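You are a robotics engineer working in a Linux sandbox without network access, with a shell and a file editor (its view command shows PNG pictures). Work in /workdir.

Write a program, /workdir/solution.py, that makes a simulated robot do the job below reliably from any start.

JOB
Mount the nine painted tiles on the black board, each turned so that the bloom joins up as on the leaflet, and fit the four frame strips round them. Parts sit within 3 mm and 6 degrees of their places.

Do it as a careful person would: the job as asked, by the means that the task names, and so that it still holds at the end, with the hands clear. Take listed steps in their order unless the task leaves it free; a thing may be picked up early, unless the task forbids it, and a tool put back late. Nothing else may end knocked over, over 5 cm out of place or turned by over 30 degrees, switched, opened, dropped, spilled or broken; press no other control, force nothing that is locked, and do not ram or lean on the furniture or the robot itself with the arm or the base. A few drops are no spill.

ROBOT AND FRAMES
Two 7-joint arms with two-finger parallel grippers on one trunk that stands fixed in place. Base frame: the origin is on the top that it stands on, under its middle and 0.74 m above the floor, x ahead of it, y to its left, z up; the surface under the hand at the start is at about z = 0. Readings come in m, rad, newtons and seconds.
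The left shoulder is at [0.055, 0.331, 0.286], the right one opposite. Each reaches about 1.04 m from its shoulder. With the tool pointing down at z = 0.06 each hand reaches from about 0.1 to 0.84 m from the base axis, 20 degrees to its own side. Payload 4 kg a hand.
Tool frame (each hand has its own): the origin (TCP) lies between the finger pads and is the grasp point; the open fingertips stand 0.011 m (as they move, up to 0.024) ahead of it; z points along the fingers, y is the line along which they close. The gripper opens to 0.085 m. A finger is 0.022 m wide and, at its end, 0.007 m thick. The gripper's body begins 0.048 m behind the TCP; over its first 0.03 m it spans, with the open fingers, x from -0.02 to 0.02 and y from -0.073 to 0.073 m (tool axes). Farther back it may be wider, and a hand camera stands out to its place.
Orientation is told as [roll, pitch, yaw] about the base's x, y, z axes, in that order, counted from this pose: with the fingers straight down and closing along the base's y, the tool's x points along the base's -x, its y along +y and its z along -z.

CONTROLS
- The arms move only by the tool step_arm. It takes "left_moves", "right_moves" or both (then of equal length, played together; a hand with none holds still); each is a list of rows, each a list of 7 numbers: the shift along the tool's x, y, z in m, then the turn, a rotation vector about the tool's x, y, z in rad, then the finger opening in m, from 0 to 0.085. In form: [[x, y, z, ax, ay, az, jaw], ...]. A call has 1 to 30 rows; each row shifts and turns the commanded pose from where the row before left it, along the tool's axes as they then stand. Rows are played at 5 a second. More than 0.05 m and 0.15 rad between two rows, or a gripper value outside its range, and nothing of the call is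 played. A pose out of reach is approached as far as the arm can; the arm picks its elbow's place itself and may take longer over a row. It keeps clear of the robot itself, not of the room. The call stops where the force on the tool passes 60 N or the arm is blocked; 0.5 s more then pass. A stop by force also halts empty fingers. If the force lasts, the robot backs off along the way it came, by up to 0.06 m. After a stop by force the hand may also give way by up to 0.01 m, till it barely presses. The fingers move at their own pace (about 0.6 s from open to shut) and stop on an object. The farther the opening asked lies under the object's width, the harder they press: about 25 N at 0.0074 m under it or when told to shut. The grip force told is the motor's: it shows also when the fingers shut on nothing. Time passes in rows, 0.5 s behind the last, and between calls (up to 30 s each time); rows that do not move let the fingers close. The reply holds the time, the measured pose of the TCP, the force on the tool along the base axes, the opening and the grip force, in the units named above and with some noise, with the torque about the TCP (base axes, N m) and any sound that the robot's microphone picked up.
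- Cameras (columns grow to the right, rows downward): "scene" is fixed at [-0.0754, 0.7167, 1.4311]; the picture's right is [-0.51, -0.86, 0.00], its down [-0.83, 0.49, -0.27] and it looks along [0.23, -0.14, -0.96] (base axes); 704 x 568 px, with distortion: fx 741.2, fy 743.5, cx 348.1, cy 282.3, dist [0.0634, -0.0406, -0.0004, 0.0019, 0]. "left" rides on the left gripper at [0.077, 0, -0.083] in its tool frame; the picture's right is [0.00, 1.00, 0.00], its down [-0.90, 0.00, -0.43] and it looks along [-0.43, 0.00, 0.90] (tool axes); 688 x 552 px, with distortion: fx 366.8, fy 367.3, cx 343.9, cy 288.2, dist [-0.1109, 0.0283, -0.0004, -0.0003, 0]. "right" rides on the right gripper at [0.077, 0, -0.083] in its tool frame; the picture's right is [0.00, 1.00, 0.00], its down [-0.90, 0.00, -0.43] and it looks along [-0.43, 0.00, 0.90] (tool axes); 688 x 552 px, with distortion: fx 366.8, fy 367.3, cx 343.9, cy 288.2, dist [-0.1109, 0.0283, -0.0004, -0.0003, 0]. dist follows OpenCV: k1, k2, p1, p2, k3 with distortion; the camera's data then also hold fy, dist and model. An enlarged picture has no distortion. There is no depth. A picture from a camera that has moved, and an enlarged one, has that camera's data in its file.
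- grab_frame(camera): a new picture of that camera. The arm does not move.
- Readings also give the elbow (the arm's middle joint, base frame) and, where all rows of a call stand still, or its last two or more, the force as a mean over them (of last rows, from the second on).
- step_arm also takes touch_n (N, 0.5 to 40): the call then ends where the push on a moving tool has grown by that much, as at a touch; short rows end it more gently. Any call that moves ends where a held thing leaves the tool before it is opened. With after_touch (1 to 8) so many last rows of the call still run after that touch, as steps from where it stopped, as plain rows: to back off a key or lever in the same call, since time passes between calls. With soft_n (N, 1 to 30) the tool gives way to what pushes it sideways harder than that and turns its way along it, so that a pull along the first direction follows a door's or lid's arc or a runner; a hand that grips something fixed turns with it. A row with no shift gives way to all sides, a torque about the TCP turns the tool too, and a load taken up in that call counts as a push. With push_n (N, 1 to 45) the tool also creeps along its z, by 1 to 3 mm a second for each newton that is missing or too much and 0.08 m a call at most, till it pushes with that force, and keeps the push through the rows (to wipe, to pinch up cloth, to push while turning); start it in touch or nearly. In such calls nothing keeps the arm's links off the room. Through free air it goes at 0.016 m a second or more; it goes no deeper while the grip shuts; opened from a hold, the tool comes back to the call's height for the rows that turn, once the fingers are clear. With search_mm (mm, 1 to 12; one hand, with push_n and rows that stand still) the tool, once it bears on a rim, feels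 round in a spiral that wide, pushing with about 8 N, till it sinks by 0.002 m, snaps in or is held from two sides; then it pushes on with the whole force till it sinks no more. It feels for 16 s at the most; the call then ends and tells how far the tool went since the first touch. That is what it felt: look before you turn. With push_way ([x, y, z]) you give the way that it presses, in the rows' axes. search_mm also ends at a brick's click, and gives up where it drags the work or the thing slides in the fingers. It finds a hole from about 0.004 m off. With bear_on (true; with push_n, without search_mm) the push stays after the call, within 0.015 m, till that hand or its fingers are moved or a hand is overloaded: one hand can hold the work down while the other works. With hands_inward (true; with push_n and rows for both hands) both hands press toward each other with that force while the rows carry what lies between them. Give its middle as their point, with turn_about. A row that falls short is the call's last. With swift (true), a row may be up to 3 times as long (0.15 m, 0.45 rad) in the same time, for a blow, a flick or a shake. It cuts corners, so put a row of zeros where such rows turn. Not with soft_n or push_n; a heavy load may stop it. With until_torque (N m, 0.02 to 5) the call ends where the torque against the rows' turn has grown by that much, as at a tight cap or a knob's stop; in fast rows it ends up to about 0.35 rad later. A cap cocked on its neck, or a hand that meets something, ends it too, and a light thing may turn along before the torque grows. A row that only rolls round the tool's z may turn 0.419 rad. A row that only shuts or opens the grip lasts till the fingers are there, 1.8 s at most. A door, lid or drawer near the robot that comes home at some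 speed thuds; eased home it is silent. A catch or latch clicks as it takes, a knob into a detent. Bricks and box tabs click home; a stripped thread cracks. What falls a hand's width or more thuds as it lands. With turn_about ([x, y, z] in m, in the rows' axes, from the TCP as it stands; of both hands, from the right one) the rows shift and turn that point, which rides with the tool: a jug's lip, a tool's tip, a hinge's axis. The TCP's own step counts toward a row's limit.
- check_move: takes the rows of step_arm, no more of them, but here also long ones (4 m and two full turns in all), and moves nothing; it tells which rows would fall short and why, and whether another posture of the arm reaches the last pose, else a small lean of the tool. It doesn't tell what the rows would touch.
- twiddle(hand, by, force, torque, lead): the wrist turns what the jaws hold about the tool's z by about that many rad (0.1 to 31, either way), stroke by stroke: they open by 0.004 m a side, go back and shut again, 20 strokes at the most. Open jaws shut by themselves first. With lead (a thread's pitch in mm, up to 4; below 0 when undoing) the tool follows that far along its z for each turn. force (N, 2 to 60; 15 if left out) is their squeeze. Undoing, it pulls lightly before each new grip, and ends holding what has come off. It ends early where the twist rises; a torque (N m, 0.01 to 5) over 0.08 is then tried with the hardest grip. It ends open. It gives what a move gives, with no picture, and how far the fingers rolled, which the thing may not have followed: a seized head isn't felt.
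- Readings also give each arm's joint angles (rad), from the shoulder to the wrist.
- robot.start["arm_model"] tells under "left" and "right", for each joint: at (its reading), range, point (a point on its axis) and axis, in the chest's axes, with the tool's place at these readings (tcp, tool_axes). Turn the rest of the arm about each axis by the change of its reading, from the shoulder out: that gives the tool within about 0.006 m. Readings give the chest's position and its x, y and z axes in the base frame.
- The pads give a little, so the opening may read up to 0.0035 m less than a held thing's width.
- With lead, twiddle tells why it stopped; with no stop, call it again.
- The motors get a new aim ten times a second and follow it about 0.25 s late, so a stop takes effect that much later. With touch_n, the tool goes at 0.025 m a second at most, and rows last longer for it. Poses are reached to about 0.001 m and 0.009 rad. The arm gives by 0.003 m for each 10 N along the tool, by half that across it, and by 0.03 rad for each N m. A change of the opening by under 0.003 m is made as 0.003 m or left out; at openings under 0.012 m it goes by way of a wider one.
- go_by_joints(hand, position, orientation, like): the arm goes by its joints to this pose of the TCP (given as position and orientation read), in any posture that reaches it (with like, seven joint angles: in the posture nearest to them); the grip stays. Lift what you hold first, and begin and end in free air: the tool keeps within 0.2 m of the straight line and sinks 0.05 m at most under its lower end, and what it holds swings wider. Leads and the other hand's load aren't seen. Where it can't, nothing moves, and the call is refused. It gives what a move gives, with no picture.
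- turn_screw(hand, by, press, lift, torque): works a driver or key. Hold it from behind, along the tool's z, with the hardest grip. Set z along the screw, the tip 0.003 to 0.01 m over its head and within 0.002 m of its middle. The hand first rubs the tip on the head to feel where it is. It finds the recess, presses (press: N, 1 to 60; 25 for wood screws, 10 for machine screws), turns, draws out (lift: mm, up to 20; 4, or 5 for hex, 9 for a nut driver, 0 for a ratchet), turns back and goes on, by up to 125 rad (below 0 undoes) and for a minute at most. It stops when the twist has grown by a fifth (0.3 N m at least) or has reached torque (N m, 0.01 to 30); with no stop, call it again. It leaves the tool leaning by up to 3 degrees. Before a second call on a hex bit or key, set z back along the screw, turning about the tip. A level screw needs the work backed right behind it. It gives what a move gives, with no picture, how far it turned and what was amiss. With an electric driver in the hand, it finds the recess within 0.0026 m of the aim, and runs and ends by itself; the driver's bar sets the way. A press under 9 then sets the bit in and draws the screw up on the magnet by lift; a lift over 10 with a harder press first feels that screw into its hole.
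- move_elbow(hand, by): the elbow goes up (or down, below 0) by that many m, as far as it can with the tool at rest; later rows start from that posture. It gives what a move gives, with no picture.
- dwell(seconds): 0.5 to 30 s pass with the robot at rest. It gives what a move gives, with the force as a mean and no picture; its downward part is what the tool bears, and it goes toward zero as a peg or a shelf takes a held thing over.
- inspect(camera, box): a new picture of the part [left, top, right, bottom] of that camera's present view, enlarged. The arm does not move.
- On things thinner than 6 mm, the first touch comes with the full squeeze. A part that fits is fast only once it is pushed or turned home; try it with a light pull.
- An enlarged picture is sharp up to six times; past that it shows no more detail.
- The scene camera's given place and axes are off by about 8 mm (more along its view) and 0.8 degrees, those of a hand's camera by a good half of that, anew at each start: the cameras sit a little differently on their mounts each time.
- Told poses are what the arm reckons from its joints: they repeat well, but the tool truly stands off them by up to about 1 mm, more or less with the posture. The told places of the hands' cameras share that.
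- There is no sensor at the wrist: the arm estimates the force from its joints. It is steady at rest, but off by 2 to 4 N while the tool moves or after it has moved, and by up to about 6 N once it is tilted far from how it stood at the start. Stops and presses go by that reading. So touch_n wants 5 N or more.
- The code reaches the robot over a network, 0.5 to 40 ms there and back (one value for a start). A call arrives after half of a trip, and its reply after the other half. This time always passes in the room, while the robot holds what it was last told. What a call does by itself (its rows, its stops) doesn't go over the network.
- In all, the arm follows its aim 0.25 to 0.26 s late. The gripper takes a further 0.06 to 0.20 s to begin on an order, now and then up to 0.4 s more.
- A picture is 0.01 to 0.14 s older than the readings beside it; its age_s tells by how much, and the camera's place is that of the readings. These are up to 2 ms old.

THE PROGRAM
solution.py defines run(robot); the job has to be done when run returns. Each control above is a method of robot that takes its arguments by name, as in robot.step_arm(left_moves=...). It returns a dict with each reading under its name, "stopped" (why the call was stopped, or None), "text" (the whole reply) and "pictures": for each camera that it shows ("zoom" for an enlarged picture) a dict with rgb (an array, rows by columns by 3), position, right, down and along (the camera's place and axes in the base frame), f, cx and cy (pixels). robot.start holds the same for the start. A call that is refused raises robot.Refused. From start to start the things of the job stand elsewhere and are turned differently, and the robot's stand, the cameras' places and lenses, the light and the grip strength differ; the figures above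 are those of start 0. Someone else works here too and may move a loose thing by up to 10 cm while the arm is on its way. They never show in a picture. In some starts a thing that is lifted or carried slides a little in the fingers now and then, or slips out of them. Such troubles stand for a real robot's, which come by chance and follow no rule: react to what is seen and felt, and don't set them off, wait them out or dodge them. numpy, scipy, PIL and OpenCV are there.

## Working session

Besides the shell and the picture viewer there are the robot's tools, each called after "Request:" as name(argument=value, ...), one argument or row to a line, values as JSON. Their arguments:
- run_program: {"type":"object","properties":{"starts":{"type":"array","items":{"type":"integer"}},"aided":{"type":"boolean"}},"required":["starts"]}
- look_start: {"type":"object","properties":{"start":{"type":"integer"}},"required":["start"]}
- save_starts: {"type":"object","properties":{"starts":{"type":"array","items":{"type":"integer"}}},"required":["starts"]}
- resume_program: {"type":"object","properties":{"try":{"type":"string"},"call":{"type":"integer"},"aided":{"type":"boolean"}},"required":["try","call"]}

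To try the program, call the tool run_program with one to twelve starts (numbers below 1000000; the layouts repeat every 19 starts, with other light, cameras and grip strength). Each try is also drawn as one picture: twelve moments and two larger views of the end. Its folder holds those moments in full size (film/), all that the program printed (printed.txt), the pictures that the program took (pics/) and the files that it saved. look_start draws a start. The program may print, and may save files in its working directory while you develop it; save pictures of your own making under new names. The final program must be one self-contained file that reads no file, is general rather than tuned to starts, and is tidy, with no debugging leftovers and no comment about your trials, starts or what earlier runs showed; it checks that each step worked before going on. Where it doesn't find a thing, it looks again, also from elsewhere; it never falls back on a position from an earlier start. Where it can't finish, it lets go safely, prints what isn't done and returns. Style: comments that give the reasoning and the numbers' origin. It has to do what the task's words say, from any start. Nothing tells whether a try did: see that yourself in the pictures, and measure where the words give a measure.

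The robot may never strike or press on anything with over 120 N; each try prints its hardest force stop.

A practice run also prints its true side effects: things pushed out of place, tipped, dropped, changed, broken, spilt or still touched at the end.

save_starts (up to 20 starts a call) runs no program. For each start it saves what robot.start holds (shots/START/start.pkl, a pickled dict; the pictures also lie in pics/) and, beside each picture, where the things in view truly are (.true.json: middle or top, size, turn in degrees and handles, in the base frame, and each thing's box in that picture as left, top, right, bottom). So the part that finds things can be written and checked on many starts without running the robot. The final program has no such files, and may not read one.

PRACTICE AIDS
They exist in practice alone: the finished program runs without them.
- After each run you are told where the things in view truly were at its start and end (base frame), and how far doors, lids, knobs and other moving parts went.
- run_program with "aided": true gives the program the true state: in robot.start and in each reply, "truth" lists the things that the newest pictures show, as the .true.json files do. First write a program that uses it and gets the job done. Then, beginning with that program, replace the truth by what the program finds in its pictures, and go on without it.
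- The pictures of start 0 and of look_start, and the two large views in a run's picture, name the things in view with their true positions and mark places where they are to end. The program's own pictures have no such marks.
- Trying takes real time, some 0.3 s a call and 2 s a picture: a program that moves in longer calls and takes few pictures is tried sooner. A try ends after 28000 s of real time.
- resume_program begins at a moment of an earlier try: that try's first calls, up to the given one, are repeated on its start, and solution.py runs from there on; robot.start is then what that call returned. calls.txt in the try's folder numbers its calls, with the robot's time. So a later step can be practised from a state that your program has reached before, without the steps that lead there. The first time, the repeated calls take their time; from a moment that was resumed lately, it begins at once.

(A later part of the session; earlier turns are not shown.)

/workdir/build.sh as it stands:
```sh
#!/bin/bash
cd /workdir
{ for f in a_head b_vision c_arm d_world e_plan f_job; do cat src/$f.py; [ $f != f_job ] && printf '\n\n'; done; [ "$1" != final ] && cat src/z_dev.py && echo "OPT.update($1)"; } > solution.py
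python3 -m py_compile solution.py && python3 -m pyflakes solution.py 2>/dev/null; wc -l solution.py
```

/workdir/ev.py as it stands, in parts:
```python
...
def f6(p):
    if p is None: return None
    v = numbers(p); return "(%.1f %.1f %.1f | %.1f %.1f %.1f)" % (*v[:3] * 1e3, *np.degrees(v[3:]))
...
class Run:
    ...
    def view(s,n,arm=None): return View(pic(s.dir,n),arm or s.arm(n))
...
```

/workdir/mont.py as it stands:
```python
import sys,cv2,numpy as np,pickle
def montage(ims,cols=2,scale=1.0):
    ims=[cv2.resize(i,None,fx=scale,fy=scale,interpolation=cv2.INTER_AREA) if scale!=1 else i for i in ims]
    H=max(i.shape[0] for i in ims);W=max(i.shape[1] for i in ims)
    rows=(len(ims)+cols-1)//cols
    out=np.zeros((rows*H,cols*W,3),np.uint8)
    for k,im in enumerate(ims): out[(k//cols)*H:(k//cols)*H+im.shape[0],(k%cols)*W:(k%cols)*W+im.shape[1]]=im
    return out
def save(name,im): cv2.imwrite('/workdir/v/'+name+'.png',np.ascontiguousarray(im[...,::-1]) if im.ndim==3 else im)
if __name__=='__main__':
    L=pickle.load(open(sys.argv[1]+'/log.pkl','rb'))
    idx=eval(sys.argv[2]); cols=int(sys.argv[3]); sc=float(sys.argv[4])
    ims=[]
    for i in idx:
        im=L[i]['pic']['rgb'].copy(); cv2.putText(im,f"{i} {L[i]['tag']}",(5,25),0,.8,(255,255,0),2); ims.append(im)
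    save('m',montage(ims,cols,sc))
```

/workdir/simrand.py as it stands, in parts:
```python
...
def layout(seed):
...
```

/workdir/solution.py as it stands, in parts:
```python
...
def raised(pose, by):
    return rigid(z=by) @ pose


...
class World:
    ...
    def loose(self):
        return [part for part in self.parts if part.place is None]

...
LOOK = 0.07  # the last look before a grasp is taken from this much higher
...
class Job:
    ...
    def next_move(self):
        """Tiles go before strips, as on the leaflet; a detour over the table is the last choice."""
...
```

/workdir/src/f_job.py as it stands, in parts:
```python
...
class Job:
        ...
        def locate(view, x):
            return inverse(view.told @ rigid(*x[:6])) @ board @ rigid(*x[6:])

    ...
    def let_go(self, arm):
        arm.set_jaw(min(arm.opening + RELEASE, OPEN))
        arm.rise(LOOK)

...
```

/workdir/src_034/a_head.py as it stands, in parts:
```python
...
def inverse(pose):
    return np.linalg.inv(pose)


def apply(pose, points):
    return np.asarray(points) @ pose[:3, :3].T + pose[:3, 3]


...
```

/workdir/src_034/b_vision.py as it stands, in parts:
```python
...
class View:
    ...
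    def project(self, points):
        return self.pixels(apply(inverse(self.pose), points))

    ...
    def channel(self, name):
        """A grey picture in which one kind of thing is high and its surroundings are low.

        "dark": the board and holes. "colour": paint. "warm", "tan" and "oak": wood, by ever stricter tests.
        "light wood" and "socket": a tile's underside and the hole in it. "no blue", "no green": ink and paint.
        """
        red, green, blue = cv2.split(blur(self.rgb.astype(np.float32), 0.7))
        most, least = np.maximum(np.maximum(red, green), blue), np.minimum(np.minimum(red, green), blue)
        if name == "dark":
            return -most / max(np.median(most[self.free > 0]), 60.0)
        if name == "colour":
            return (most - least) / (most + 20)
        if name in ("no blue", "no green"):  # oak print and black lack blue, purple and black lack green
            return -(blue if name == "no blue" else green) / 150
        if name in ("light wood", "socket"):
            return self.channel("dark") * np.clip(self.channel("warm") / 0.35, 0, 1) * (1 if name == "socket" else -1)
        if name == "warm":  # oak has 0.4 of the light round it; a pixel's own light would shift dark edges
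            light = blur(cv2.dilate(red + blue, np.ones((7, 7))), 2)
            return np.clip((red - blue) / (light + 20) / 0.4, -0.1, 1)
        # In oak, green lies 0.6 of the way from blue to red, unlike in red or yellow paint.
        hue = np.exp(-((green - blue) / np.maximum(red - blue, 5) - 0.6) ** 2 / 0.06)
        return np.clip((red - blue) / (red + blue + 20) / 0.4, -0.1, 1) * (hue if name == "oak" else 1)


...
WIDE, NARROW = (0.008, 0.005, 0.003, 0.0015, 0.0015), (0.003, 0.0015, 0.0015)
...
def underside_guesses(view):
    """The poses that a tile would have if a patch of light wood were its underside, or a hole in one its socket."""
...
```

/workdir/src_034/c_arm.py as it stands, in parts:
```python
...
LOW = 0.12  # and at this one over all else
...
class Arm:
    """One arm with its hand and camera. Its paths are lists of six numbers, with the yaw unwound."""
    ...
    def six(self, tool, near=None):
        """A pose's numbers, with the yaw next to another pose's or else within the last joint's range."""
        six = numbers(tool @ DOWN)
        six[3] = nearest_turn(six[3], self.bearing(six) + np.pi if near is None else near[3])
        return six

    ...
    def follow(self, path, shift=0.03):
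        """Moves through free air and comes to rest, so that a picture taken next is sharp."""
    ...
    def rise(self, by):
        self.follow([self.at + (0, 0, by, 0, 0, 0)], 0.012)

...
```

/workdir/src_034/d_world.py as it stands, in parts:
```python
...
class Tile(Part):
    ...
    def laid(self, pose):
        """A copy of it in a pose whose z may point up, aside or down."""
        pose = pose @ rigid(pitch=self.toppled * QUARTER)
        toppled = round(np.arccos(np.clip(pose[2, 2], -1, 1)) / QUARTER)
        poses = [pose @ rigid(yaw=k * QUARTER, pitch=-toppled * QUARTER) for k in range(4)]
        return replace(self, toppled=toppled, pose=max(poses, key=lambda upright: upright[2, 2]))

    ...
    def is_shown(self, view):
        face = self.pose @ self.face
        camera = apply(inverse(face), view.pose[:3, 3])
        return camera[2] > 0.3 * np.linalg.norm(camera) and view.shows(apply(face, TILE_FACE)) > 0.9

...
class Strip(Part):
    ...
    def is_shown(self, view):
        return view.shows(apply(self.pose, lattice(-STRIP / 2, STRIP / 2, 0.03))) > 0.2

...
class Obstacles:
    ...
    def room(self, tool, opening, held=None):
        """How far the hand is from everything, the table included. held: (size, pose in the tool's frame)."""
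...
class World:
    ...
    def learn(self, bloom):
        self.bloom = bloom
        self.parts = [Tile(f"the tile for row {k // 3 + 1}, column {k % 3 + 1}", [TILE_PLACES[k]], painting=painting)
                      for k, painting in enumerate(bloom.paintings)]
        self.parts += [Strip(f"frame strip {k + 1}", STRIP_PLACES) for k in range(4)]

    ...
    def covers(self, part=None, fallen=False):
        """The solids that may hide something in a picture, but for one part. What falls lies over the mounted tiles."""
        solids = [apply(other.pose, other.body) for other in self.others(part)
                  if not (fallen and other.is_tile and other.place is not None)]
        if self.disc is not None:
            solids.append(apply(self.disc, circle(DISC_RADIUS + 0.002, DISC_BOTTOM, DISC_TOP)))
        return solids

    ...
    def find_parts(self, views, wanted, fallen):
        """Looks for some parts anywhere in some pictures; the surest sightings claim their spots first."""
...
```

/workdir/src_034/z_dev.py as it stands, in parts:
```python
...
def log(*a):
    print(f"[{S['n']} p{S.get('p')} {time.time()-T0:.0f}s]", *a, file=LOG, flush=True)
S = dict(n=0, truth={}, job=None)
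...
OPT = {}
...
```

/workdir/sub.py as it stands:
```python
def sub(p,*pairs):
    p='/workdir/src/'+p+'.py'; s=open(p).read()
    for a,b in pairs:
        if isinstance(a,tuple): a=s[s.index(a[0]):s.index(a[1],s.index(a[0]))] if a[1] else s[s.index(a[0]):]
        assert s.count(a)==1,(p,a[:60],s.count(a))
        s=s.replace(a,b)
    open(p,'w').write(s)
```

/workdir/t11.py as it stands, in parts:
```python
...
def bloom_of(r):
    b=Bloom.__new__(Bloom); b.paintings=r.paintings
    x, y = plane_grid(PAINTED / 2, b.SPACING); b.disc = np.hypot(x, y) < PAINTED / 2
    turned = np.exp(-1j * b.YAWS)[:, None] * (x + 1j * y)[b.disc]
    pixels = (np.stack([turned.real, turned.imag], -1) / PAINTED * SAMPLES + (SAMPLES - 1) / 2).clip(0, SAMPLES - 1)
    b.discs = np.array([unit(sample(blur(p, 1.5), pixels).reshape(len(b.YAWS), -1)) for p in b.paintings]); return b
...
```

```bash
cd /workdir && cat t27.py | head -30; cat > t41.py <<'E'
from ev import *
r=Run('037_start337'); n=56; e=r.looks[n]
class A: base=np.zeros(2)
w=World([]); 
class B: paintings=r.paintings
w.learn(B); w.board=e['board']; w.disc=e['disc']
for p,(pose,place),t in zip(w.parts,e['poses'],e['toppled']): p.pose,p.place,p.toppled=pose,place,t
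v=r.view(n); part=w.parts[2]; part.pose=None; covers=w.covers(fallen=True)
_f=fit_pose
def fit_pose(*a,**k):
    o=_f(*a,**k); print('   ',f6(o[0]),o[1],o[2]); return o
for pose in underside_guesses(v):
    if np.hypot(*(pose[:2,3]-(.296,.258)))<.02:
        t=replace(part,toppled=0).laid(pose); print(f6(t.pose),t.toppled,t.is_shown(v)); print(t.locate([v],covers,True)[0])
ch=v.channel('light wood'); px=v.project(np.array([[0.3,0.265,0.02]]))[0].astype(int)
c=lambda im: cv2.resize(im[px[1]-70:px[1]+70,px[0]-70:px[0]+70],None,fx=3,fy=3)
save('m',np.hstack([c(np.uint8(v.rgb))]+[c(np.uint8(np.dstack([v.channel(k)]*3).clip(0,1.5)*170)) for k in('light wood','socket')]))
E
python3 t41.py
```

```text
# re-run recorded hunts (sighting + joint fit) against truth
from t9 import *
from t11 import bloom_of,COL
only=os.environ.get('K','')
for key in sys.argv[1:]:
    r=Run(key); b=bloom_of(r); last=None; n=0
    for line in open(r.dir+'/dev.txt'):
        m=re.match(r'\[\d+ p(\d+) \d+s\] (sighted|found3d) (\w+) (.*)',line)
        if not m: continue
        p=int(m[1])
        if m[2]=='sighted': last=p; continue
        if only not in m[3]: continue
        n=n+1 if 'False' in m[4] else 0
        if n>int(os.environ.get('N',4)): continue
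        w=world_at(r,last); w.bloom=b; k=COL.index(m[3]) if m[3] in COL else 8+int(m[3][-1]); part=w.parts[k]
        part.heading=next((e['poses'][k][0][:3,0] for e in r.ev[::-1] if e['p']<=last and e['poses'] and e['poses'][k][0] is not None),(0,0,0))
        views=[r.view(q) for q in range(last,p+1)]; t0=time.time()
        w.find_parts(views[:1],[part],True); t1=time.time(); first=f6(part.pose)
        ok=part.pose is not None and w.track(views,part,True)
        if part.pose is None: print(p,m[3],'no sighting'); continue
        T=[t for q in range(last,p+1) for t in r.looks[q]['truth'] or [] if (m[3]+' bloom' if k<9 else 'strip') in t['name']]
        t=min(T[::-1],key=lambda t:np.linalg.norm(part.pose[:3,3]-t['centre']))
        up=part.pose@(rigid(roll=part.toppled*QUARTER) if k>8 else rigid(pitch=part.toppled*QUARTER))
        print(p,m[3],ok,part.toppled,'err',np.round((part.pose[:3,3]-t['centre'])*1e3).astype(int),'rp',np.round(np.degrees(numbers(part.pose)[4:])),'tilt %.0f true %d'%(np.degrees(np.arccos(min(1,up[2,2]))),t['tilt']),'%.0fs %.0fs'%(t1-t0,time.time()-t1),flush=True)
(293.9 253.5 25.5 | -84.2 -2.2 -4.2) 1 True
0
(288.6 265.5 17.5 | 156.6 -30.8 1.9) 2 True
0
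```

View /workdir/v/m.png

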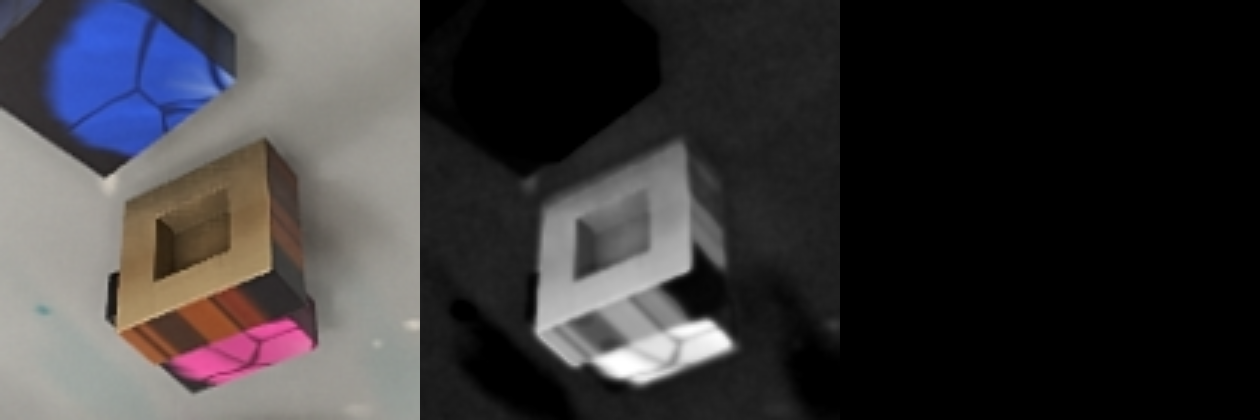

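```bash
cd /workdir && sed -n 200,232p src/b_vision.py; sed -i 's/^_f=fit_pose/import ev; _f=fit_pose/; s/^for pose in underside/ev.fit_pose=fit_pose\nfor pose in underside/; s/print(t.locate(\[v\],covers,True)\[0\])/print(t.locate([v],covers,True)[0]); print(t.locate([v],(),True)[0])/' t41.py; python3 t41.py
```

```text
    x, spread = np.zeros(size + len(groups)), np.r_[spread, [1.0] * len(groups)]
    images = [[view.channel(name) for name, _ in groups] for view in views]
    masks = [view.without(*covers) for view in views]
    for reach in reaches:
        edges = []
        for view, channels, free in zip(views, images, masks):
            to_camera = locate(view, x[:size])
            for g, (name, solids) in enumerate(groups):
                foot = 0.001 if name == "dark" else -np.inf  # a dark thing's foot merges with its shadow
                depths = [max(apply(to_camera, solid.mean(0))[2], 0.08) for solid in solids]
                found = [outline_edges(view, channels[g], free, solid, to_camera, max(reach * view.f / depth, 3), foot)
                         for solid, depth in zip(solids, depths)]
                edges.append((view, g, *map(np.concatenate, zip(*found))))
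        group = np.concatenate([np.full(len(edge[2]), edge[1]) for edge in edges])
        real = np.concatenate([edge[5] for edge in edges])

        def misses(x):  # in pixels of the plain picture
            return np.concatenate([
                (((view.pixels(apply(locate(view, x[:size]), points)) - pixels) * normals).sum(1) + x[size + g])
                / view.zoom for view, g, points, normals, pixels, _ in edges])

        if real.sum() >= 10:
            # Neighbouring points share their errors: all together count as about 20 of 0.3 px.
            x = gauss_newton(lambda x: misses(x)[real], x, spread, 0.3 * np.sqrt(real.sum() / 20), 4,
                             scale=max(0.5, 300 * reach))
    fits = real & (abs(misses(x)) < (1.0 if len(views) == 1 else 1.5))  # the arm's poses agree to 1 mm only
    return x[:size], np.bincount(group, minlength=len(groups)), np.bincount(group[fits], minlength=len(groups))


def fit_pose(views, groups, pose, spread, reaches, covers=()):
    """fit_outlines for a thing's pose; the spread is along the thing's own axes."""
    to_camera = {view: inverse(view.pose) @ pose for view in views}
    x, seen, fits = fit_outlines(views, groups, lambda view, x: to_camera[view] @ rigid(*x), spread, reaches, covers)
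(293.9 253.5 25.5 | -84.2 -2.2 -4.2) 1 True
    (295.5 257.6 28.4 | -81.1 -2.4 -2.3) [19  8] [19  8]
    (296.4 259.6 30.4 | -80.8 -2.1 -2.1) [20  8] [20  8]
    (298.5 264.0 34.7 | -80.8 -1.9 -2.2) [19  8] [19  8]
    (299.8 266.9 37.9 | -80.3 -1.8 -1.6) [21  8] [21  8]
0
    (295.7 258.2 29.1 | -81.3 -0.8 -0.9) [37 18] [37 18]
    (297.3 261.8 32.8 | -81.2 -0.8 -1.0) [37 18] [36 18]
    (298.5 264.2 35.1 | -81.0 -0.7 -0.9) [38 18] [36 18]
    (299.5 266.4 37.3 | -80.9 -0.8 -0.9) [40 18] [38 18]
1.0
(288.6 265.5 17.5 | 156.6 -30.8 1.9) 2 True
    (282.7 250.0 -5.0 | 166.1 -28.0 -10.4) [20  7] [17  5]
    (284.5 254.2 7.4 | 158.4 -33.8 4.1) [19  6] [17  3]
    (289.7 266.3 27.2 | 148.6 -40.0 18.3) [19  3] [17  1]
    (291.3 269.9 30.1 | 149.4 -40.0 17.0) [21  1] [19  1]
0
    (287.9 269.4 20.9 | 149.0 -39.8 2.8) [37 18] [22 13]
    (290.8 274.5 25.9 | 150.0 -39.2 1.6) [37 18] [22 15]
    (286.9 261.7 14.6 | 155.5 -28.1 7.8) [37 18] [22 14]
    (288.8 266.2 19.0 | 155.3 -28.2 7.7) [37 18] [21 14]
0
```

```bash
cd /workdir && python3 - <<'E'
from sub import sub
sub('d_world',('''            pose, seen, fits = fit_pose(views, outlines, pose, spread, WIDE, covers)
            match = np.prod''','''            in_front = [solid for solid in covers if apply(inverse(pose @ self.face), solid)[:, 2].max() > -0.005]
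            pose, seen, fits = fit_pose(views, outlines, pose, spread, WIDE, in_front)
            match = np.prod'''))
E
python3 t41.py | grep -v "^    "; cat > t42.py <<'E'
from ev import *
r=Run('037_start337'); e=r.looks[56]
w=World([])
from t11 import bloom_of
b=bloom_of(r); w.learn(b); w.board=e['board']; w.disc=e['disc']
for n in list(range(44,71))+[100,115,116,117,118,119]:
    e=r.looks[n]
    for p,(pose,place),t in zip(w.parts,e['poses'],e['toppled']): p.pose,p.place,p.toppled=pose,place,t
    w.find_parts([r.view(n)],[w.parts[2]],True)
    if w.parts[2].pose is not None: print(n,w.parts[2].toppled,f6(w.parts[2].pose))
E
python3 t42.py
```

```text
(293.9 253.5 25.5 | -84.2 -2.2 -4.2) 1 True
1.0
1.0
(288.6 265.5 17.5 | 156.6 -30.8 1.9) 2 True
0
0
56 1 (295.7 258.2 29.1 | -81.3 -0.8 -0.9)
115 2 (300.6 253.1 22.9 | -100.7 -34.2 0.2)
116 2 (299.6 263.0 17.8 | -84.7 -23.6 -0.2)
117 2 (299.8 263.1 19.5 | 5.1 -0.1 -23.3)
118 2 (300.0 262.4 18.6 | 5.4 -0.6 -23.7)
119 2 (300.1 263.4 18.4 | -84.7 -23.4 -0.1)
```

```bash
cd /workdir && grep -hE "found3d strip. True -?1|PLAN.* None \(|PLAN.*None$" runs/037_*/dev.txt | cut -c1-150; ./build.sh "skip=1, tiles=0, strip=4, modes=['board','part','free','free'], rolls=[0,1.0,-1.0], rest=.7"; cp -r src src_037
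```

```text
[259 p61 256s] PLAN orange True None
[308 p71 292s] PLAN red True None
[485 p107 393s] PLAN green True None
[486 p107 404s] PLAN green False right (0.0 0.0 19.8 | -90.0 -0.0 0.0) 0.070 None (148.1 -63.6 10.0 | -102.8 -0.0 0.0) lift [0. 0.]
[539 p116 448s] PLAN green True right (0.0 16.0 20.2 | -90.0 -38.4 0.0) 0.070 None (173.1 135.2 26.0 | -98.5 -0.0 90.0) lift [0. 0.]
[562 p120 472s] PLAN green True right (16.0 -0.0 20.2 | 180.0 -38.4 0.0) 0.070 None (173.1 135.2 10.0 | -8.5 -90.0 0.0) lift [0. 0.]
[818 p170 672s] found3d strip4 True 1 (157.4 22.2 9.9 | -116.9 0.0 -1.9) true(157 24 9 | -117 t90) [416, 0]/[648, 160]
[822 p171 690s] PLAN strip4 True right (0.0 0.0 28.3 | 0.0 -0.0 0.0) 0.040 None (173.1 110.3 14.2 | -95.4 -0.0 -56.0) lift [0. 0.]
[513 p112 425s] found3d strip1 True -1 (285.9 -119.2 32.9 | 29.0 -10.4 16.5) true(288 -119 33 | 29 t72) [435, 4]/[648, 160]
[519 p113 441s] PLAN strip1 True left (0.0 0.0 22.3 | 0.0 -0.0 0.0) 0.040 None (200.9 -144.9 9.0 | -14.0 -0.0 0.0) lift [0. 0.]
[556 p122 471s] found3d strip1 True -1 (202.7 -145.7 8.8 | -14.2 0.0 -0.9) true(203 -147 9 | -14 t90) [332, 0]/[653, 160]
[714 p153 611s] PLAN strip1 True left (0.0 0.0 28.3 | 0.0 -0.0 0.0) 0.040 None (200.9 -144.9 14.2 | -78.6 -0.0 56.0) lift [0. 0.]
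[538 p121 508s] PLAN green True right (-0.0 -16.0 20.2 | 90.0 -38.4 0.0) 0.070 None (180.9 99.7 26.0 | 72.3 -0.0 -90.0) lift [0. 0.]
[561 p125 534s] PLAN green True right (16.0 -0.0 20.2 | 180.0 -38.4 0.0) 0.070 None (180.9 99.7 10.0 | -17.7 -90.0 0.0) lift [0. 0.]
[818 p183 829s] PLAN orange True left (20.2 0.0 16.0 | 0.0 51.6 0.0) 0.070 None (355.1 274.1 26.0 | 94.4 -90.0 0.0) lift [0. 0.]
[840 p187 856s] PLAN orange True left (20.2 0.0 16.0 | 0.0 51.6 0.0) 0.070 None (355.1 274.1 10.0 | 94.4 -90.0 0.0) lift [0. 0.]
1916 solution.py
```

Request:
run_program(
  starts=[343,353,355,357],
  aided=true,
)

```text
start 343: the program ran to its end; ended at 1050 s after 611 calls; force stops 0; side effects: none; picture: runs/038_start343/film.png
truly, at the start (base frame, m): black mounting board middle [0.328, -0.137, 0.018], turned -89.0 degrees; blue bloom tile middle [0.307, 0.242, 0.01], turned 162.0 degrees; purple bloom tile middle [0.343, 0.061, 0.01], turned 51.0 degrees; pink bloom tile middle [0.37, 0.334, 0.01], turned 35.0 degrees; teal bloom tile middle [0.566, 0.283, 0.01], turned 100.0 degrees; white bloom tile middle [0.08, -0.082, 0.01], turned 104.0 degrees; red bloom tile middle [0.253, 0.062, 0.01], turned -72.0 degrees; green bloom tile middle [0.242, 0.339, 0.01], turned 138.0 degrees; yellow bloom tile middle [0.418, 0.227, 0.01], turned 93.0 degrees; orange bloom tile middle [0.061, 0.172, 0.01], turned 55.0 degrees; oak frame strip middle [0.304, -0.301, 0.011], turned -1.0 degrees; oak frame strip middle [0.341, -0.348, 0.011], turned -180.0 degrees; oak frame strip middle [0.32, -0.396, 0.011], turned 1.0 degrees; oak frame strip middle [0.197, -0.49, 0.011], turned 152.0 degrees; leaflet middle [0.6, -0.054, 0.133], turned -98.0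 degrees; painted clock face middle [0.308, -0.635, 0.048], turned -90.0 degrees
truly, at the end (base frame, m): black mounting board middle [0.328, -0.137, 0.018], turned -89.0 degrees; blue bloom tile middle [0.307, 0.242, 0.01], turned 162.0 degrees; purple bloom tile middle [0.343, 0.061, 0.01], turned 51.0 degrees; pink bloom tile middle [0.37, 0.334, 0.01], turned 35.0 degrees; teal bloom tile middle [0.566, 0.283, 0.01], turned 100.0 degrees; white bloom tile middle [0.08, -0.082, 0.01], turned 104.0 degrees; red bloom tile middle [0.253, 0.062, 0.01], turned -72.0 degrees; green bloom tile middle [0.242, 0.339, 0.01], turned 138.0 degrees; yellow bloom tile middle [0.418, 0.227, 0.01], turned 93.0 degrees; orange bloom tile middle [0.061, 0.172, 0.01], turned 55.0 degrees; oak frame strip middle [0.214, -0.139, 0.024], turned 91.0 degrees; oak frame strip middle [0.441, -0.135, 0.024], turned -89.0 degrees; oak frame strip middle [0.327, -0.024, 0.024], turned 1.0 degrees; oak frame strip middle [0.329, -0.25, 0.024], turned -179.0 degrees; painted clock face middle [0.308, -0.635, 0.048], turned -90.0 degrees; face rest middle [0.308, -0.635, 0.023], turned -90.0 degrees
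Trouble: induced drop
Trouble: induced drop
Trouble: induced drop
Trouble: induced drop

start 353: the program ran to its end; ended at 1096 s after 680 calls; force stops 0; side effects: none; picture: runs/038_start353/film.png
truly, at the start (base frame, m): black mounting board middle [0.412, 0.018, 0.018], turned -90.0 degrees; blue bloom tile middle [0.346, 0.264, 0.01], turned 50.0 degrees; purple bloom tile middle [0.158, 0.277, 0.01], turned -66.0 degrees; pink bloom tile middle [0.193, 0.465, 0.01], turned -16.0 degrees; teal bloom tile middle [0.252, 0.303, 0.01], turned 94.0 degrees; white bloom tile middle [0.559, 0.395, 0.01], turned -93.0 degrees; red bloom tile middle [0.443, 0.253, 0.01], turned 21.0 degrees; green bloom tile middle [0.443, 0.501, 0.01], turned -20.0 degrees; yellow bloom tile middle [0.161, 0.036, 0.01], turned 176.0 degrees; orange bloom tile middle [0.342, 0.413, 0.01], turned 110.0 degrees; oak frame strip middle [0.335, -0.133, 0.011], turned -2.0 degrees; oak frame strip middle [0.23, -0.224, 0.011], turned 176.0 degrees; oak frame strip middle [0.368, -0.405, 0.011], turned -6.0 degrees; oak frame strip middle [0.333, -0.308, 0.011], turned -171.0 degrees; leaflet middle [0.662, 0.131, 0.133], turned -91.0 degrees
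truly, at the end (base frame, m): black mounting board middle [0.412, 0.018, 0.018], turned -90.0 degrees; blue bloom tile middle [0.346, 0.264, 0.01], turned 50.0 degrees; purple bloom tile middle [0.158, 0.277, 0.01], turned -66.0 degrees; pink bloom tile middle [0.193, 0.465, 0.01], turned -16.0 degrees; teal bloom tile middle [0.252, 0.303, 0.01], turned 94.0 degrees; white bloom tile middle [0.559, 0.395, 0.01], turned -93.0 degrees; red bloom tile middle [0.443, 0.253, 0.01], turned 21.0 degrees; green bloom tile middle [0.443, 0.501, 0.01], turned -20.0 degrees; yellow bloom tile middle [0.161, 0.036, 0.01], turned 176.0 degrees; orange bloom tile middle [0.342, 0.413, 0.01], turned 110.0 degrees; oak frame strip middle [0.413, -0.094, 0.024], turned 180.0 degrees; oak frame strip middle [0.299, 0.018, 0.024], turned 90.0 degrees; oak frame strip middle [0.526, 0.019, 0.024], turned -90.0 degrees; oak frame strip middle [0.413, 0.131, 0.024], turned 0.0 degrees; painted clock face middle [0.358, -0.485, 0.048], turned -90.0 degrees; face rest middle [0.358, -0.485, 0.023], turned -90.0 degrees
Trouble: induced drop
Trouble: induced drop
Trouble: induced drop
Trouble: induced drop

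start 355: the program ran to its end; ended at 1112 s after 653 calls; force stops 0; side effects: none; picture: runs/038_start355/film.png
truly, at the start (base frame, m): black mounting board middle [0.392, 0.033, 0.018], turned 170.0 degrees; blue bloom tile middle [0.369, 0.483, 0.01], turned -13.0 degrees; purple bloom tile middle [0.552, 0.28, 0.01], turned -117.0 degrees; pink bloom tile middle [0.158, 0.206, 0.01], turned -94.0 degrees; teal bloom tile middle [0.145, 0.042, 0.01], turned -120.0 degrees; white bloom tile middle [0.084, 0.425, 0.01], turned 141.0 degrees; red bloom tile middle [0.284, 0.258, 0.01], turned 80.0 degrees; green bloom tile middle [0.315, 0.394, 0.01], turned -17.0 degrees; yellow bloom tile middle [0.414, 0.324, 0.01], turned -64.0 degrees; orange bloom tile middle [0.186, 0.333, 0.01], turned -17.0 degrees; oak frame strip middle [0.348, -0.172, 0.011], turned -175.0 degrees; oak frame strip middle [0.43, -0.409, 0.011], turned 177.0 degrees; oak frame strip middle [0.24, -0.241, 0.011], turned 5.0 degrees; oak frame strip middle [0.437, -0.32, 0.011], turned 175.0 degrees; leaflet middle [0.662, -0.037, 0.133], turned -90.0 degrees
truly, at the end (base frame, m): black mounting board middle [0.392, 0.033, 0.018], turned 170.0 degrees; blue bloom tile middle [0.369, 0.483, 0.01], turned -13.0 degrees; purple bloom tile middle [0.552, 0.28, 0.01], turned -117.0 degrees; pink bloom tile middle [0.158, 0.206, 0.01], turned -94.0 degrees; teal bloom tile middle [0.145, 0.042, 0.01], turned -120.0 degrees; white bloom tile middle [0.084, 0.425, 0.01], turned 141.0 degrees; red bloom tile middle [0.284, 0.258, 0.01], turned 80.0 degrees; green bloom tile middle [0.315, 0.394, 0.01], turned -17.0 degrees; yellow bloom tile middle [0.414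, 0.324, 0.01], turned -64.0 degrees; orange bloom tile middle [0.186, 0.333, 0.01], turned -17.0 degrees; oak frame strip middle [0.28, 0.053, 0.024], turned 80.0 degrees; oak frame strip middle [0.412, 0.145, 0.024], turned -10.0 degrees; oak frame strip middle [0.372, -0.078, 0.024], turned 170.0 degrees; oak frame strip middle [0.503, 0.013, 0.024], turned -100.0 degrees; painted clock face middle [0.358, -0.485, 0.048], turned -90.0 degrees; face rest middle [0.358, -0.485, 0.023], turned -90.0 degrees
Trouble: induced drop
Trouble: induced drop
Trouble: induced drop
Trouble: induced drop

start 357: the program ran to its end; ended at 1009 s after 631 calls; force stops 0; side effects: none; picture: runs/038_start357/film.png
truly, at the start (base frame, m): black mounting board middle [0.38, -0.058, 0.018], turned -88.0 degrees; blue bloom tile middle [0.416, 0.307, 0.01], turned 63.0 degrees; purple bloom tile middle [0.159, 0.389, 0.01], turned -15.0 degrees; pink bloom tile middle [0.141, 0.044, 0.01], turned -78.0 degrees; teal bloom tile middle [0.515, 0.235, 0.01], turned 105.0 degrees; white bloom tile middle [0.298, 0.311, 0.01], turned -34.0 degrees; red bloom tile middle [0.387, 0.139, 0.01], turned 33.0 degrees; green bloom tile middle [0.296, 0.153, 0.01], turned 87.0 degrees; yellow bloom tile middle [0.217, 0.193, 0.01], turned 65.0 degrees; orange bloom tile middle [0.12, 0.215, 0.01], turned 2.0 degrees; oak frame strip middle [0.415, -0.227, 0.011], turned -6.0 degrees; oak frame strip middle [0.368, -0.314, 0.011], turned -177.0 degrees; oak frame strip middle [0.248, -0.499, 0.011], turned -6.0 degrees; oak frame strip middle [0.308, -0.374, 0.011], turned 174.0 degrees; leaflet middle [0.668, -0.076, 0.133], turned -90.0 degrees; painted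 clock face middle [0.358, -0.585, 0.048], turned -90.0 degrees
truly, at the end (base frame, m): black mounting board middle [0.38, -0.058, 0.018], turned -88.0 degrees; blue bloom tile middle [0.416, 0.307, 0.01], turned 63.0 degrees; purple bloom tile middle [0.159, 0.389, 0.01], turned -15.0 degrees; pink bloom tile middle [0.141, 0.044, 0.01], turned -78.0 degrees; teal bloom tile middle [0.515, 0.235, 0.01], turned 105.0 degrees; white bloom tile middle [0.298, 0.311, 0.01], turned -34.0 degrees; red bloom tile middle [0.387, 0.139, 0.01], turned 33.0 degrees; green bloom tile middle [0.296, 0.153, 0.01], turned 87.0 degrees; yellow bloom tile middle [0.217, 0.193, 0.01], turned 65.0 degrees; orange bloom tile middle [0.12, 0.215, 0.01], turned 2.0 degrees; oak frame strip middle [0.376, 0.055, 0.024], turned 2.0 degrees; oak frame strip middle [0.493, -0.054, 0.024], turned -88.0 degrees; oak frame strip middle [0.268, -0.061, 0.024], turned 92.0 degrees; oak frame strip middle [0.385, -0.171, 0.024], turned -178.0 degrees; painted clock face middle [0.358, -0.585, 0.048], turned -90.0 degrees; face rest middle [0.358, -0.585, 0.023], turned -90.0 degrees
Trouble: induced drop
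Trouble: induced drop
Trouble: induced drop
Trouble: induced drop
```

```bash
cd /workdir && grep -hE "t180|t17[0-9]" runs/038_*/dev.txt runs/037_*/dev.txt | grep strip | head -5; grep -hcE "found3d strip. True -?1" runs/038_*/dev.txt; grep -n -B3 -A12 "strip. None" runs/038_*/dev.txt | head -5; cat src/b_vision.py | sed -n 232,288p;  sed -n 321,420p src/b_vision.py
```

```text
1
3
2
2
    x, seen, fits = fit_outlines(views, groups, lambda view, x: to_camera[view] @ rigid(*x), spread, reaches, covers)
    return pose @ rigid(*x), seen, fits


FLAT = (0.02, 0.02, 0, 0.2, 0, 0)  # the spread of a thing that lies flat at a known height
FREE = (0.02, 0.02, 0.02, 0.2, 0.2, 0.2)
WIDE, NARROW = (0.008, 0.005, 0.003, 0.0015, 0.0015), (0.003, 0.0015, 0.0015)
BOARD_OUTLINES = [("dark", [SLAB]), ("warm", PEGS), ("warm", DOWELS)]


# ---------------------------------------------------------------- finding the things

def board_guesses(view):
    """Dark between the nine cells and along the rim; lighter on the cells, bare or tiled, and round it."""
    def shape(x, y):
        out = np.maximum(abs(x), abs(y))
        off_cell = np.maximum(abs(x - nearest_turn(0, x, PITCH)), abs(y - nearest_turn(0, y, PITCH)))
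        cell = (off_cell < PEG / 2) & (out < 1.5 * PITCH)
        dark = (out < BOARD / 2) & ((off_cell > TILE[0] / 2) | (out > 1.5 * PITCH))
        return dark, cell | ((out > BOARD / 2) & (out < BOARD / 2 + 0.008))
    return scan(view, view.channel("dark"), BOARD_TOP + 0.004, shape, 0.19, np.radians(np.arange(0, 90, 3)), 0.004, 2)


def strip_guesses(view):
    """A band of oak with something else on both sides and beyond its ends."""
    def shape(x, y):
        band = (abs(x) < 0.11) & (abs(y) < 0.009)
        beside = (abs(x) < 0.11) & (abs(abs(y) - 0.021) < 0.004)
        return band, beside | ((abs(abs(x) - 0.135) < 0.015) & (abs(y) < 0.009))
    return scan(view, view.channel("oak"), 0.75 * STRIP[2], shape, 0.152, np.radians(np.arange(0, 180, 3)), 0.004, 6)


def find_disc(view):
    """(quality, pose) of the clock face: a dark or coloured ring, not oak, with a round outline."""
    def shape(x, y):
        radius = np.hypot(x, y)
        return abs(radius - DISC_RADIUS + 0.012) < 0.011, abs(radius - DISC_RADIUS - 0.008) < 0.007
    image = view.channel("colour") - view.channel("oak").clip(0) + view.channel("dark")
    for _, guess in scan(view, image, DISC_TOP, shape, 0.11, [0.0], 0.004, 1):
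        rim = [("no green", [circle(DISC_RADIUS, DISC_TOP, count=64)])]
        pose, seen, fits = fit_pose([view], rim, guess, (0.02, 0.02, 0.002, 0, 0, 0), WIDE)
        if seen[0] >= 40 and fits[0] >= 0.75 * seen[0]:
            return fits[0], pose
    return 0, None


def quads(mask, least):
    """The corners of each four-cornered patch or hole in a mask that has at least so many pixels."""
    mask = cv2.morphologyEx(mask.astype(np.uint8), cv2.MORPH_OPEN, np.ones((2, 2)))
    for contour in cv2.findContours(mask, cv2.RETR_LIST, cv2.CHAIN_APPROX_SIMPLE)[0]:
        hull = cv2.convexHull(contour)
        if cv2.contourArea(contour) >= max(least, 0.9 * cv2.contourArea(hull)):
            quad = cv2.approxPolyDP(hull, 0.03 * cv2.arcLength(hull, True), True)[:, 0]
            if len(quad) == 4:
                yield quad


            if miss < best[0] and is_framed(view, pose):
                best = (miss, pose)
    return best[1]


def is_framed(view, panel):
    """Whether a panel shows oak all round and colour in its nine cells."""
    scale = PANEL / BOARD
    frame = np.concatenate([apply(place, [(x, 0, 0) for x in (-0.04, 0, 0.04)]) for place in STRIP_PLACES])
    cells = np.array([(x + 0.01, y + 0.01, 0) for x, y in CELLS])
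    warm, colour = (sample(view.channel(name), view.project(apply(panel, points * (scale, scale, 0)))[None])
                    for name, points in (("tan", frame), ("colour", cells)))
    return np.mean(warm > 0.5) > 0.8 and np.median(colour) > 0.4


# ---------------------------------------------------------------- the tiles' paintings

SAMPLES = 48  # a painting is compared on 48 x 48 points ...
PAINTED = 0.048  # ... over its inner 48 mm, as the leaflet draws lines along the tiles' edges
INK = 0.0011  # the width of those lines at full size; they lie above and left of the edges that they mark
TILE_TOP = rigid(z=TILE[2] / 2)


def cut_out(view, rgb, top, side=PAINTED):
    """The picture of a square in the xy plane of the pose `top`."""
    quad = view.project(apply(top, np.array([(-1, -1, 0), (1, -1, 0), (1, 1, 0), (-1, 1, 0)]) * side / 2))
    size = 2 * SAMPLES
    warp = cv2.getPerspectiveTransform(np.float32([(0, 0), (size, 0), (size, size), (0, size)]) - 0.5, np.float32(quad))
    fine = cv2.warpPerspective(rgb, warp, (size, size), flags=cv2.INTER_LINEAR | cv2.WARP_INVERSE_MAP)
    return cv2.resize(fine, (SAMPLES, SAMPLES), interpolation=cv2.INTER_AREA)


def pattern(patch, sigma):
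    """A patch's lines at one scale, evened out in contrast. The glaze's sheen is white, so grey is taken out."""
    colour = patch - patch.mean(2, keepdims=True)
    lines = blur(colour, sigma) - blur(colour, 3 * sigma)
    return lines / np.sqrt(blur((lines ** 2).mean(2), 4 * sigma) + 9.0)[..., None]  # 3 levels are grain


def unit(rows):
    rows = rows - rows.mean(-1, keepdims=True)
    return rows / (np.linalg.norm(rows, axis=-1, keepdims=True) + 1e-6)


def fit_painting(views, painting, pose, spread):
    """Moves a tile till its painting matches some pictures, from coarse to fine: (pose, mean correlation)."""
    images, x = [view.rgb.astype(np.float32) for view in views], np.zeros(6)
    for sigma in (3.0, 1.5, 0.8):
        wanted = unit(pattern(painting, sigma).ravel())

        def misses(x):
            patches = [cut_out(view, rgb, pose @ TILE_TOP @ rigid(*x)) for view, rgb in zip(views, images)]
            return np.concatenate([unit(pattern(patch, sigma).ravel()) - wanted for patch in patches])

        x = gauss_newton(misses, x, spread, 0.05, 5)
    return pose @ TILE_TOP @ rigid(*x) @ inverse(TILE_TOP), 1 - (misses(x) ** 2).sum() / (2 * len(views))


class Bloom:
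    """The nine paintings, cut from an enlarged picture of the leaflet's view FROM ABOVE."""

    YAWS = np.radians(np.arange(0, 360, 10))
    SPACING = 0.0025

    def __init__(self, view, panel):
        scale, rgb = PANEL / (BOARD + INK), view.rgb.astype(np.float32)
        middles = [panel @ rigid((x + INK / 2) * scale, (y - INK / 2) * scale) for x, y in CELLS]
        self.paintings = [cut_out(view, rgb, middle, PAINTED * scale) for middle in middles]
        # For a first guess, each painting's inner disc is kept coarsely, in every turn.
        x, y = plane_grid(PAINTED / 2, self.SPACING)
        self.disc = np.hypot(x, y) < PAINTED / 2
        turned = np.exp(-1j * self.YAWS)[:, None] * (x + 1j * y)[self.disc]
        pixels = (np.stack([turned.real, turned.imag], -1) / PAINTED * SAMPLES + (SAMPLES - 1) / 2).clip(0, SAMPLES - 1)
        self.discs = np.array([unit(sample(blur(p, 1.5), pixels).reshape(len(self.YAWS), -1)) for p in self.paintings])

    def guesses(self, view):
        """(correlation, tile number, pose) for each patch of colour that is a tile's size."""
        def shape(x, y):
            return np.hypot(x, y) < 0.022, abs(np.hypot(x, y) - 0.045) < 0.008

        found, rgb = [], view.rgb.astype(np.float32)
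        x, y = plane_grid(PAINTED / 2 + 0.015, self.SPACING)  # the colour may lie 15 mm off a tile's middle
        inset = len(self.disc) // 2 * self.SPACING  # from a window's corner to its middle
        for score, spot in scan(view, view.channel("colour"), TILE[2], shape, 0.056, [0.0], 0.004, 20):
            if score < 0.05:
                break
            smooth = blur(rgb, 0.001 * view.f / np.linalg.norm(spot[:3, 3] - view.pose[:3, 3]))
            top = sample(smooth, view.project(apply(spot, np.stack([x, y, np.full_like(x, TILE[2])], -1))))
            windows = np.lib.stride_tricks.sliding_window_view(top, self.disc.shape, (0, 1))
            match = unit(windows.transpose(0, 1, 3, 4, 2)[:, :, self.disc].reshape(*windows.shape[:2], -1))
            match = np.tensordot(self.discs, match, (2, 2))
            number = match.max((1, 2, 3)).argmax()
            for _ in range(2):  # the best turn, and the best that is well apart from it
                turn, row, column = np.unravel_index(match[number].argmax(), match[number].shape)
                pose = spot @ rigid(x[0, column] + inset, y[row, 0] + inset, TILE[2] / 2, self.YAWS[turn])
                found.append((match[number, turn, row, column], number, pose))
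                match[number, (turn + np.arange(-3, 4)) % len(self.YAWS)] = -1
        return sorted(found, key=lambda guess: -guess[0])
```

```bash
cd /workdir && ls runs/038_start357 runs/038_start357/film; ./build.sh final; awk 'length>120' solution.py | wc -l; grep -nE "open\(|pickle|truth|debug|TODO|start [0-9]|run [0-9]|trial" solution.py; cp solution.py final_039.py
```

```text
runs/038_start357:
calls.txt
dev.txt
ev.pkl
film
film.png
pics
printed.txt
solution.py

runs/038_start357/film:
00_0s.png
01_28s.png
02_78s.png
03_110s.png
04_167s.png
05_238s.png
06_299s.png
07_426s.png
08_530s.png
09_659s.png
10_908s.png
11_1009s.png
1785 solution.py
0
```

```bash
cd /workdir && python3 - <<'E'
from sub import sub
sub('f_job',('''        if arm.grips:
            self.let_go(arm)
        arm.rise(max(0, LOW - arm.at[2]))
''','''        if arm.grips:
            self.let_go(arm)
        self.withdraw(arm, part)

    def withdraw(self, arm, part):
        """Lifts an empty hand clear: straight up, or the way it came down if something overhangs it."""
        obstacles, heights = self.world.obstacles(part), np.linspace(0, max(0, LOW - arm.at[2]), 10)[1:]
        ways = [[lift(arm.tool, z) for z in heights] for lift in (raised, part.above)]
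        way = max(ways, key=lambda tools: min(0.003, *(obstacles.room(tool, arm.opening) for tool in tools)))
        arm.follow([arm.six(way[-1], arm.at)], 0.012)
'''),('''puts back what the hand still holds, and lifts the hand clear.''','''puts back what the hand still holds, and withdraws it.'''))
sub('z_dev',('''_init, _run =''','''_pick, _holds = Job.pick, Arm.holds
def _pk(job, move):
    S['miss'] = OPT.get('miss', 0) > 0 and move.place is None
    try: return _pick(job, move)
    finally: S['miss'] = False
def _h(arm, width):
    if S.get('miss'): OPT['miss'] -= 1; return False
    return _holds(arm, width)
Job.pick, Arm.holds = _pk, _h
_wd = Job.withdraw
def _w(job, arm, part):
    a = arm.at; _wd(job, arm, part); log('WITHDRAW', np.round((arm.at - a)[:3] * 1e3))
Job.withdraw = _w
_init, _run ='''))
E
./build.sh "skip=1, tiles=0, miss=3"
```

```text
1936 solution.py
```

Request:
run_program(
  starts=[372],
  aided=true,
)

```text
start 372: the program ran to its end; ended at 909 s after 518 calls; force stops 0; side effects: none; picture: runs/039_start372/film.png
truly, at the start (base frame, m): black mounting board middle [0.412, 0.018, 0.018], turned -90.0 degrees; blue bloom tile middle [0.346, 0.264, 0.01], turned 50.0 degrees; purple bloom tile middle [0.158, 0.277, 0.01], turned -66.0 degrees; pink bloom tile middle [0.193, 0.465, 0.01], turned -16.0 degrees; teal bloom tile middle [0.252, 0.303, 0.01], turned 94.0 degrees; white bloom tile middle [0.559, 0.395, 0.01], turned -93.0 degrees; red bloom tile middle [0.443, 0.253, 0.01], turned 21.0 degrees; green bloom tile middle [0.443, 0.501, 0.01], turned -20.0 degrees; yellow bloom tile middle [0.161, 0.036, 0.01], turned 176.0 degrees; orange bloom tile middle [0.342, 0.413, 0.01], turned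 110.0 degrees; oak frame strip middle [0.335, -0.133, 0.011], turned -2.0 degrees; oak frame strip middle [0.23, -0.224, 0.011], turned 176.0 degrees; oak frame strip middle [0.368, -0.405, 0.011], turned -6.0 degrees; oak frame strip middle [0.333, -0.308, 0.011], turned -171.0 degrees; leaflet middle [0.662, 0.131, 0.133], turned -91.0 degrees
truly, at the end (base frame, m): black mounting board middle [0.412, 0.018, 0.018], turned -90.0 degrees; blue bloom tile middle [0.346, 0.264, 0.01], turned 50.0 degrees; purple bloom tile middle [0.158, 0.277, 0.01], turned -66.0 degrees; pink bloom tile middle [0.193, 0.465, 0.01], turned -16.0 degrees; teal bloom tile middle [0.252, 0.303, 0.01], turned 94.0 degrees; red bloom tile middle [0.443, 0.253, 0.01], turned 21.0 degrees; green bloom tile middle [0.443, 0.501, 0.01], turned -20.0 degrees; orange bloom tile middle [0.342, 0.413, 0.01], turned 110.0 degrees; oak frame strip middle [0.3, 0.019, 0.024], turned 90.0 degrees; oak frame strip middle [0.413, -0.095, 0.024], turned 180.0 degrees; oak frame strip middle [0.525, 0.018, 0.024], turned -90.0 degrees; oak frame strip middle [0.412, 0.131, 0.024], turned 0.0 degrees; painted clock face middle [0.358, -0.485, 0.048], turned -90.0 degrees; face rest middle [0.358, -0.485, 0.023], turned -90.0 degrees; clock movement middle [0.268, -0.875, 0.025], turned -84.0 degrees; leaflet middle [0.647, -0.71, 0.133], turned -90.0 degrees
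Trouble: the jaws did not close on frame strip 4
Trouble: the jaws did not close on frame strip 4
Trouble: the jaws did not close on frame strip 4
```

```bash
cd /workdir && grep -E "WITHDRAW|PLAN strip4|TROUBLE|stopped|lower" runs/039_start372/dev.txt | cut -c1-170 | tail -22
```

```text
[175 p44 169s] PLAN strip4 True None
[176 p44 182s] PLAN strip4 False right (106.1 -0.0 25.1 | 180.0 -14.3 0.0) 0.030 None (419.7 -350.6 11.0 | -6.1 -0.0 0.0) lift [0.028 0.028]
[183 p45 185s]   lower -0.9 0.2 0.4|-2 0 2 > -0.1 0.1 -1.1|-2 -1 2 
[185 p45 186s] TROUBLE in carry_out the jaws did not close on frame strip 4
[186 p45 187s] WITHDRAW [-0.  0. 84.]
[205 p51 214s] PLAN strip4 True None
[206 p51 230s] PLAN strip4 False right (106.1 0.0 25.1 | 0.0 14.3 0.0) 0.030 None (419.7 -350.6 11.0 | -6.4 -0.0 0.0) lift [0.028 0.028]
[214 p52 235s]   lower 0.4 -0.1 0.4|3 -1 -2 > -0.1 -0.2 -0.2|3 -1 -2 
[216 p52 237s] TROUBLE in carry_out the jaws did not close on frame strip 4
[217 p52 237s] WITHDRAW [-0. -0. 84.]
[236 p58 264s] PLAN strip4 True None
[237 p58 279s] PLAN strip4 False right (106.1 -0.0 25.1 | 180.0 -14.3 0.0) 0.030 None (419.7 -350.6 11.0 | -6.4 -0.0 0.0) lift [0.028 0.028]
[244 p59 283s]   lower 0.4 -0.2 0.1|4 1 5 > -0.3 -0.3 -0.5|4 -1 3 
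[246 p59 284s] TROUBLE in carry_out the jaws did not close on frame strip 4
[247 p59 285s] WITHDRAW [ 0.  0. 84.]
[266 p65 316s] PLAN strip4 True None
[267 p65 334s] PLAN strip4 False right (106.1 0.0 25.1 | 0.0 14.3 0.0) 0.030 None (419.7 -350.6 11.0 | -6.5 -0.0 0.0) lift [0.028 0.028]
[275 p66 340s]   lower 0.3 -0.3 0.1|-2 0 0 > -0.0 0.0 -0.5|-1 0 0 
[287 p68 356s]   lower 0.1 -0.3 -0.1|0 0 -3 > -0.3 0.2 1.2|2 3 -2 
[292 p69 359s] PLAN strip4 True right (20.0 -0.0 24.5 | 180.0 -0.0 0.0) 0.036 0 (524.4 18.6 23.7 | -90.0 -0.0 0.0) lift [0. 0.]
[299 p70 363s]   lower -0.4 -0.3 0.4|2 -4 0 > 0.2 -0.7 0.1|2 -4 0 
[310 p72 371s]   lower 0.0 -0.3 -0.4|5 1 2 > -0.2 0.3 -0.6|5 1 2 
```

```bash
cd /workdir && cat > t43.py <<'E'
from simrand import *
for seed in (222,230,19):
    j=layout(seed); w=j.world
    for p in w.parts[:9]: p.pose,p.place=w.board@p.places[0],0
    for _ in range(8):
        if not w.loose(): break
        m=j.next_move()
        if m.place is None:
            a=m.arm; keep=a.at; a.at=a.six(m.part.pose@m.grasp); a.opening=m.opening; ob=w.obstacles(m.part)
            a.follow=lambda path,s: print(seed,'withdraw',np.round((path[0]-a.at)[:3]*1e3),'vertical room %.1f'%(1e3*min(ob.room(raised(a.tool,z),a.opening) for z in np.arange(0,.1,.003))))
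            j.withdraw(a,m.part); a.at=keep
        m.part.pose=m.goal; m.part.place=m.place; m.arm.at=m.arm.aim=m.arm.six(raised(m.goal@m.grasp,LOOK))
E
OMP_NUM_THREADS=1 python3 t43.py; ./build.sh final; awk 'length>120' solution.py | wc -l; cp solution.py final_040.py; cp -r src src_040
```

```text
222 withdraw [44.  0. 80.] vertical room -4.1
230 withdraw [ 0.  0. 85.] vertical room 8.3
19 withdraw [ 0.  0. 84.] vertical room 3.3
1792 solution.py
0
```

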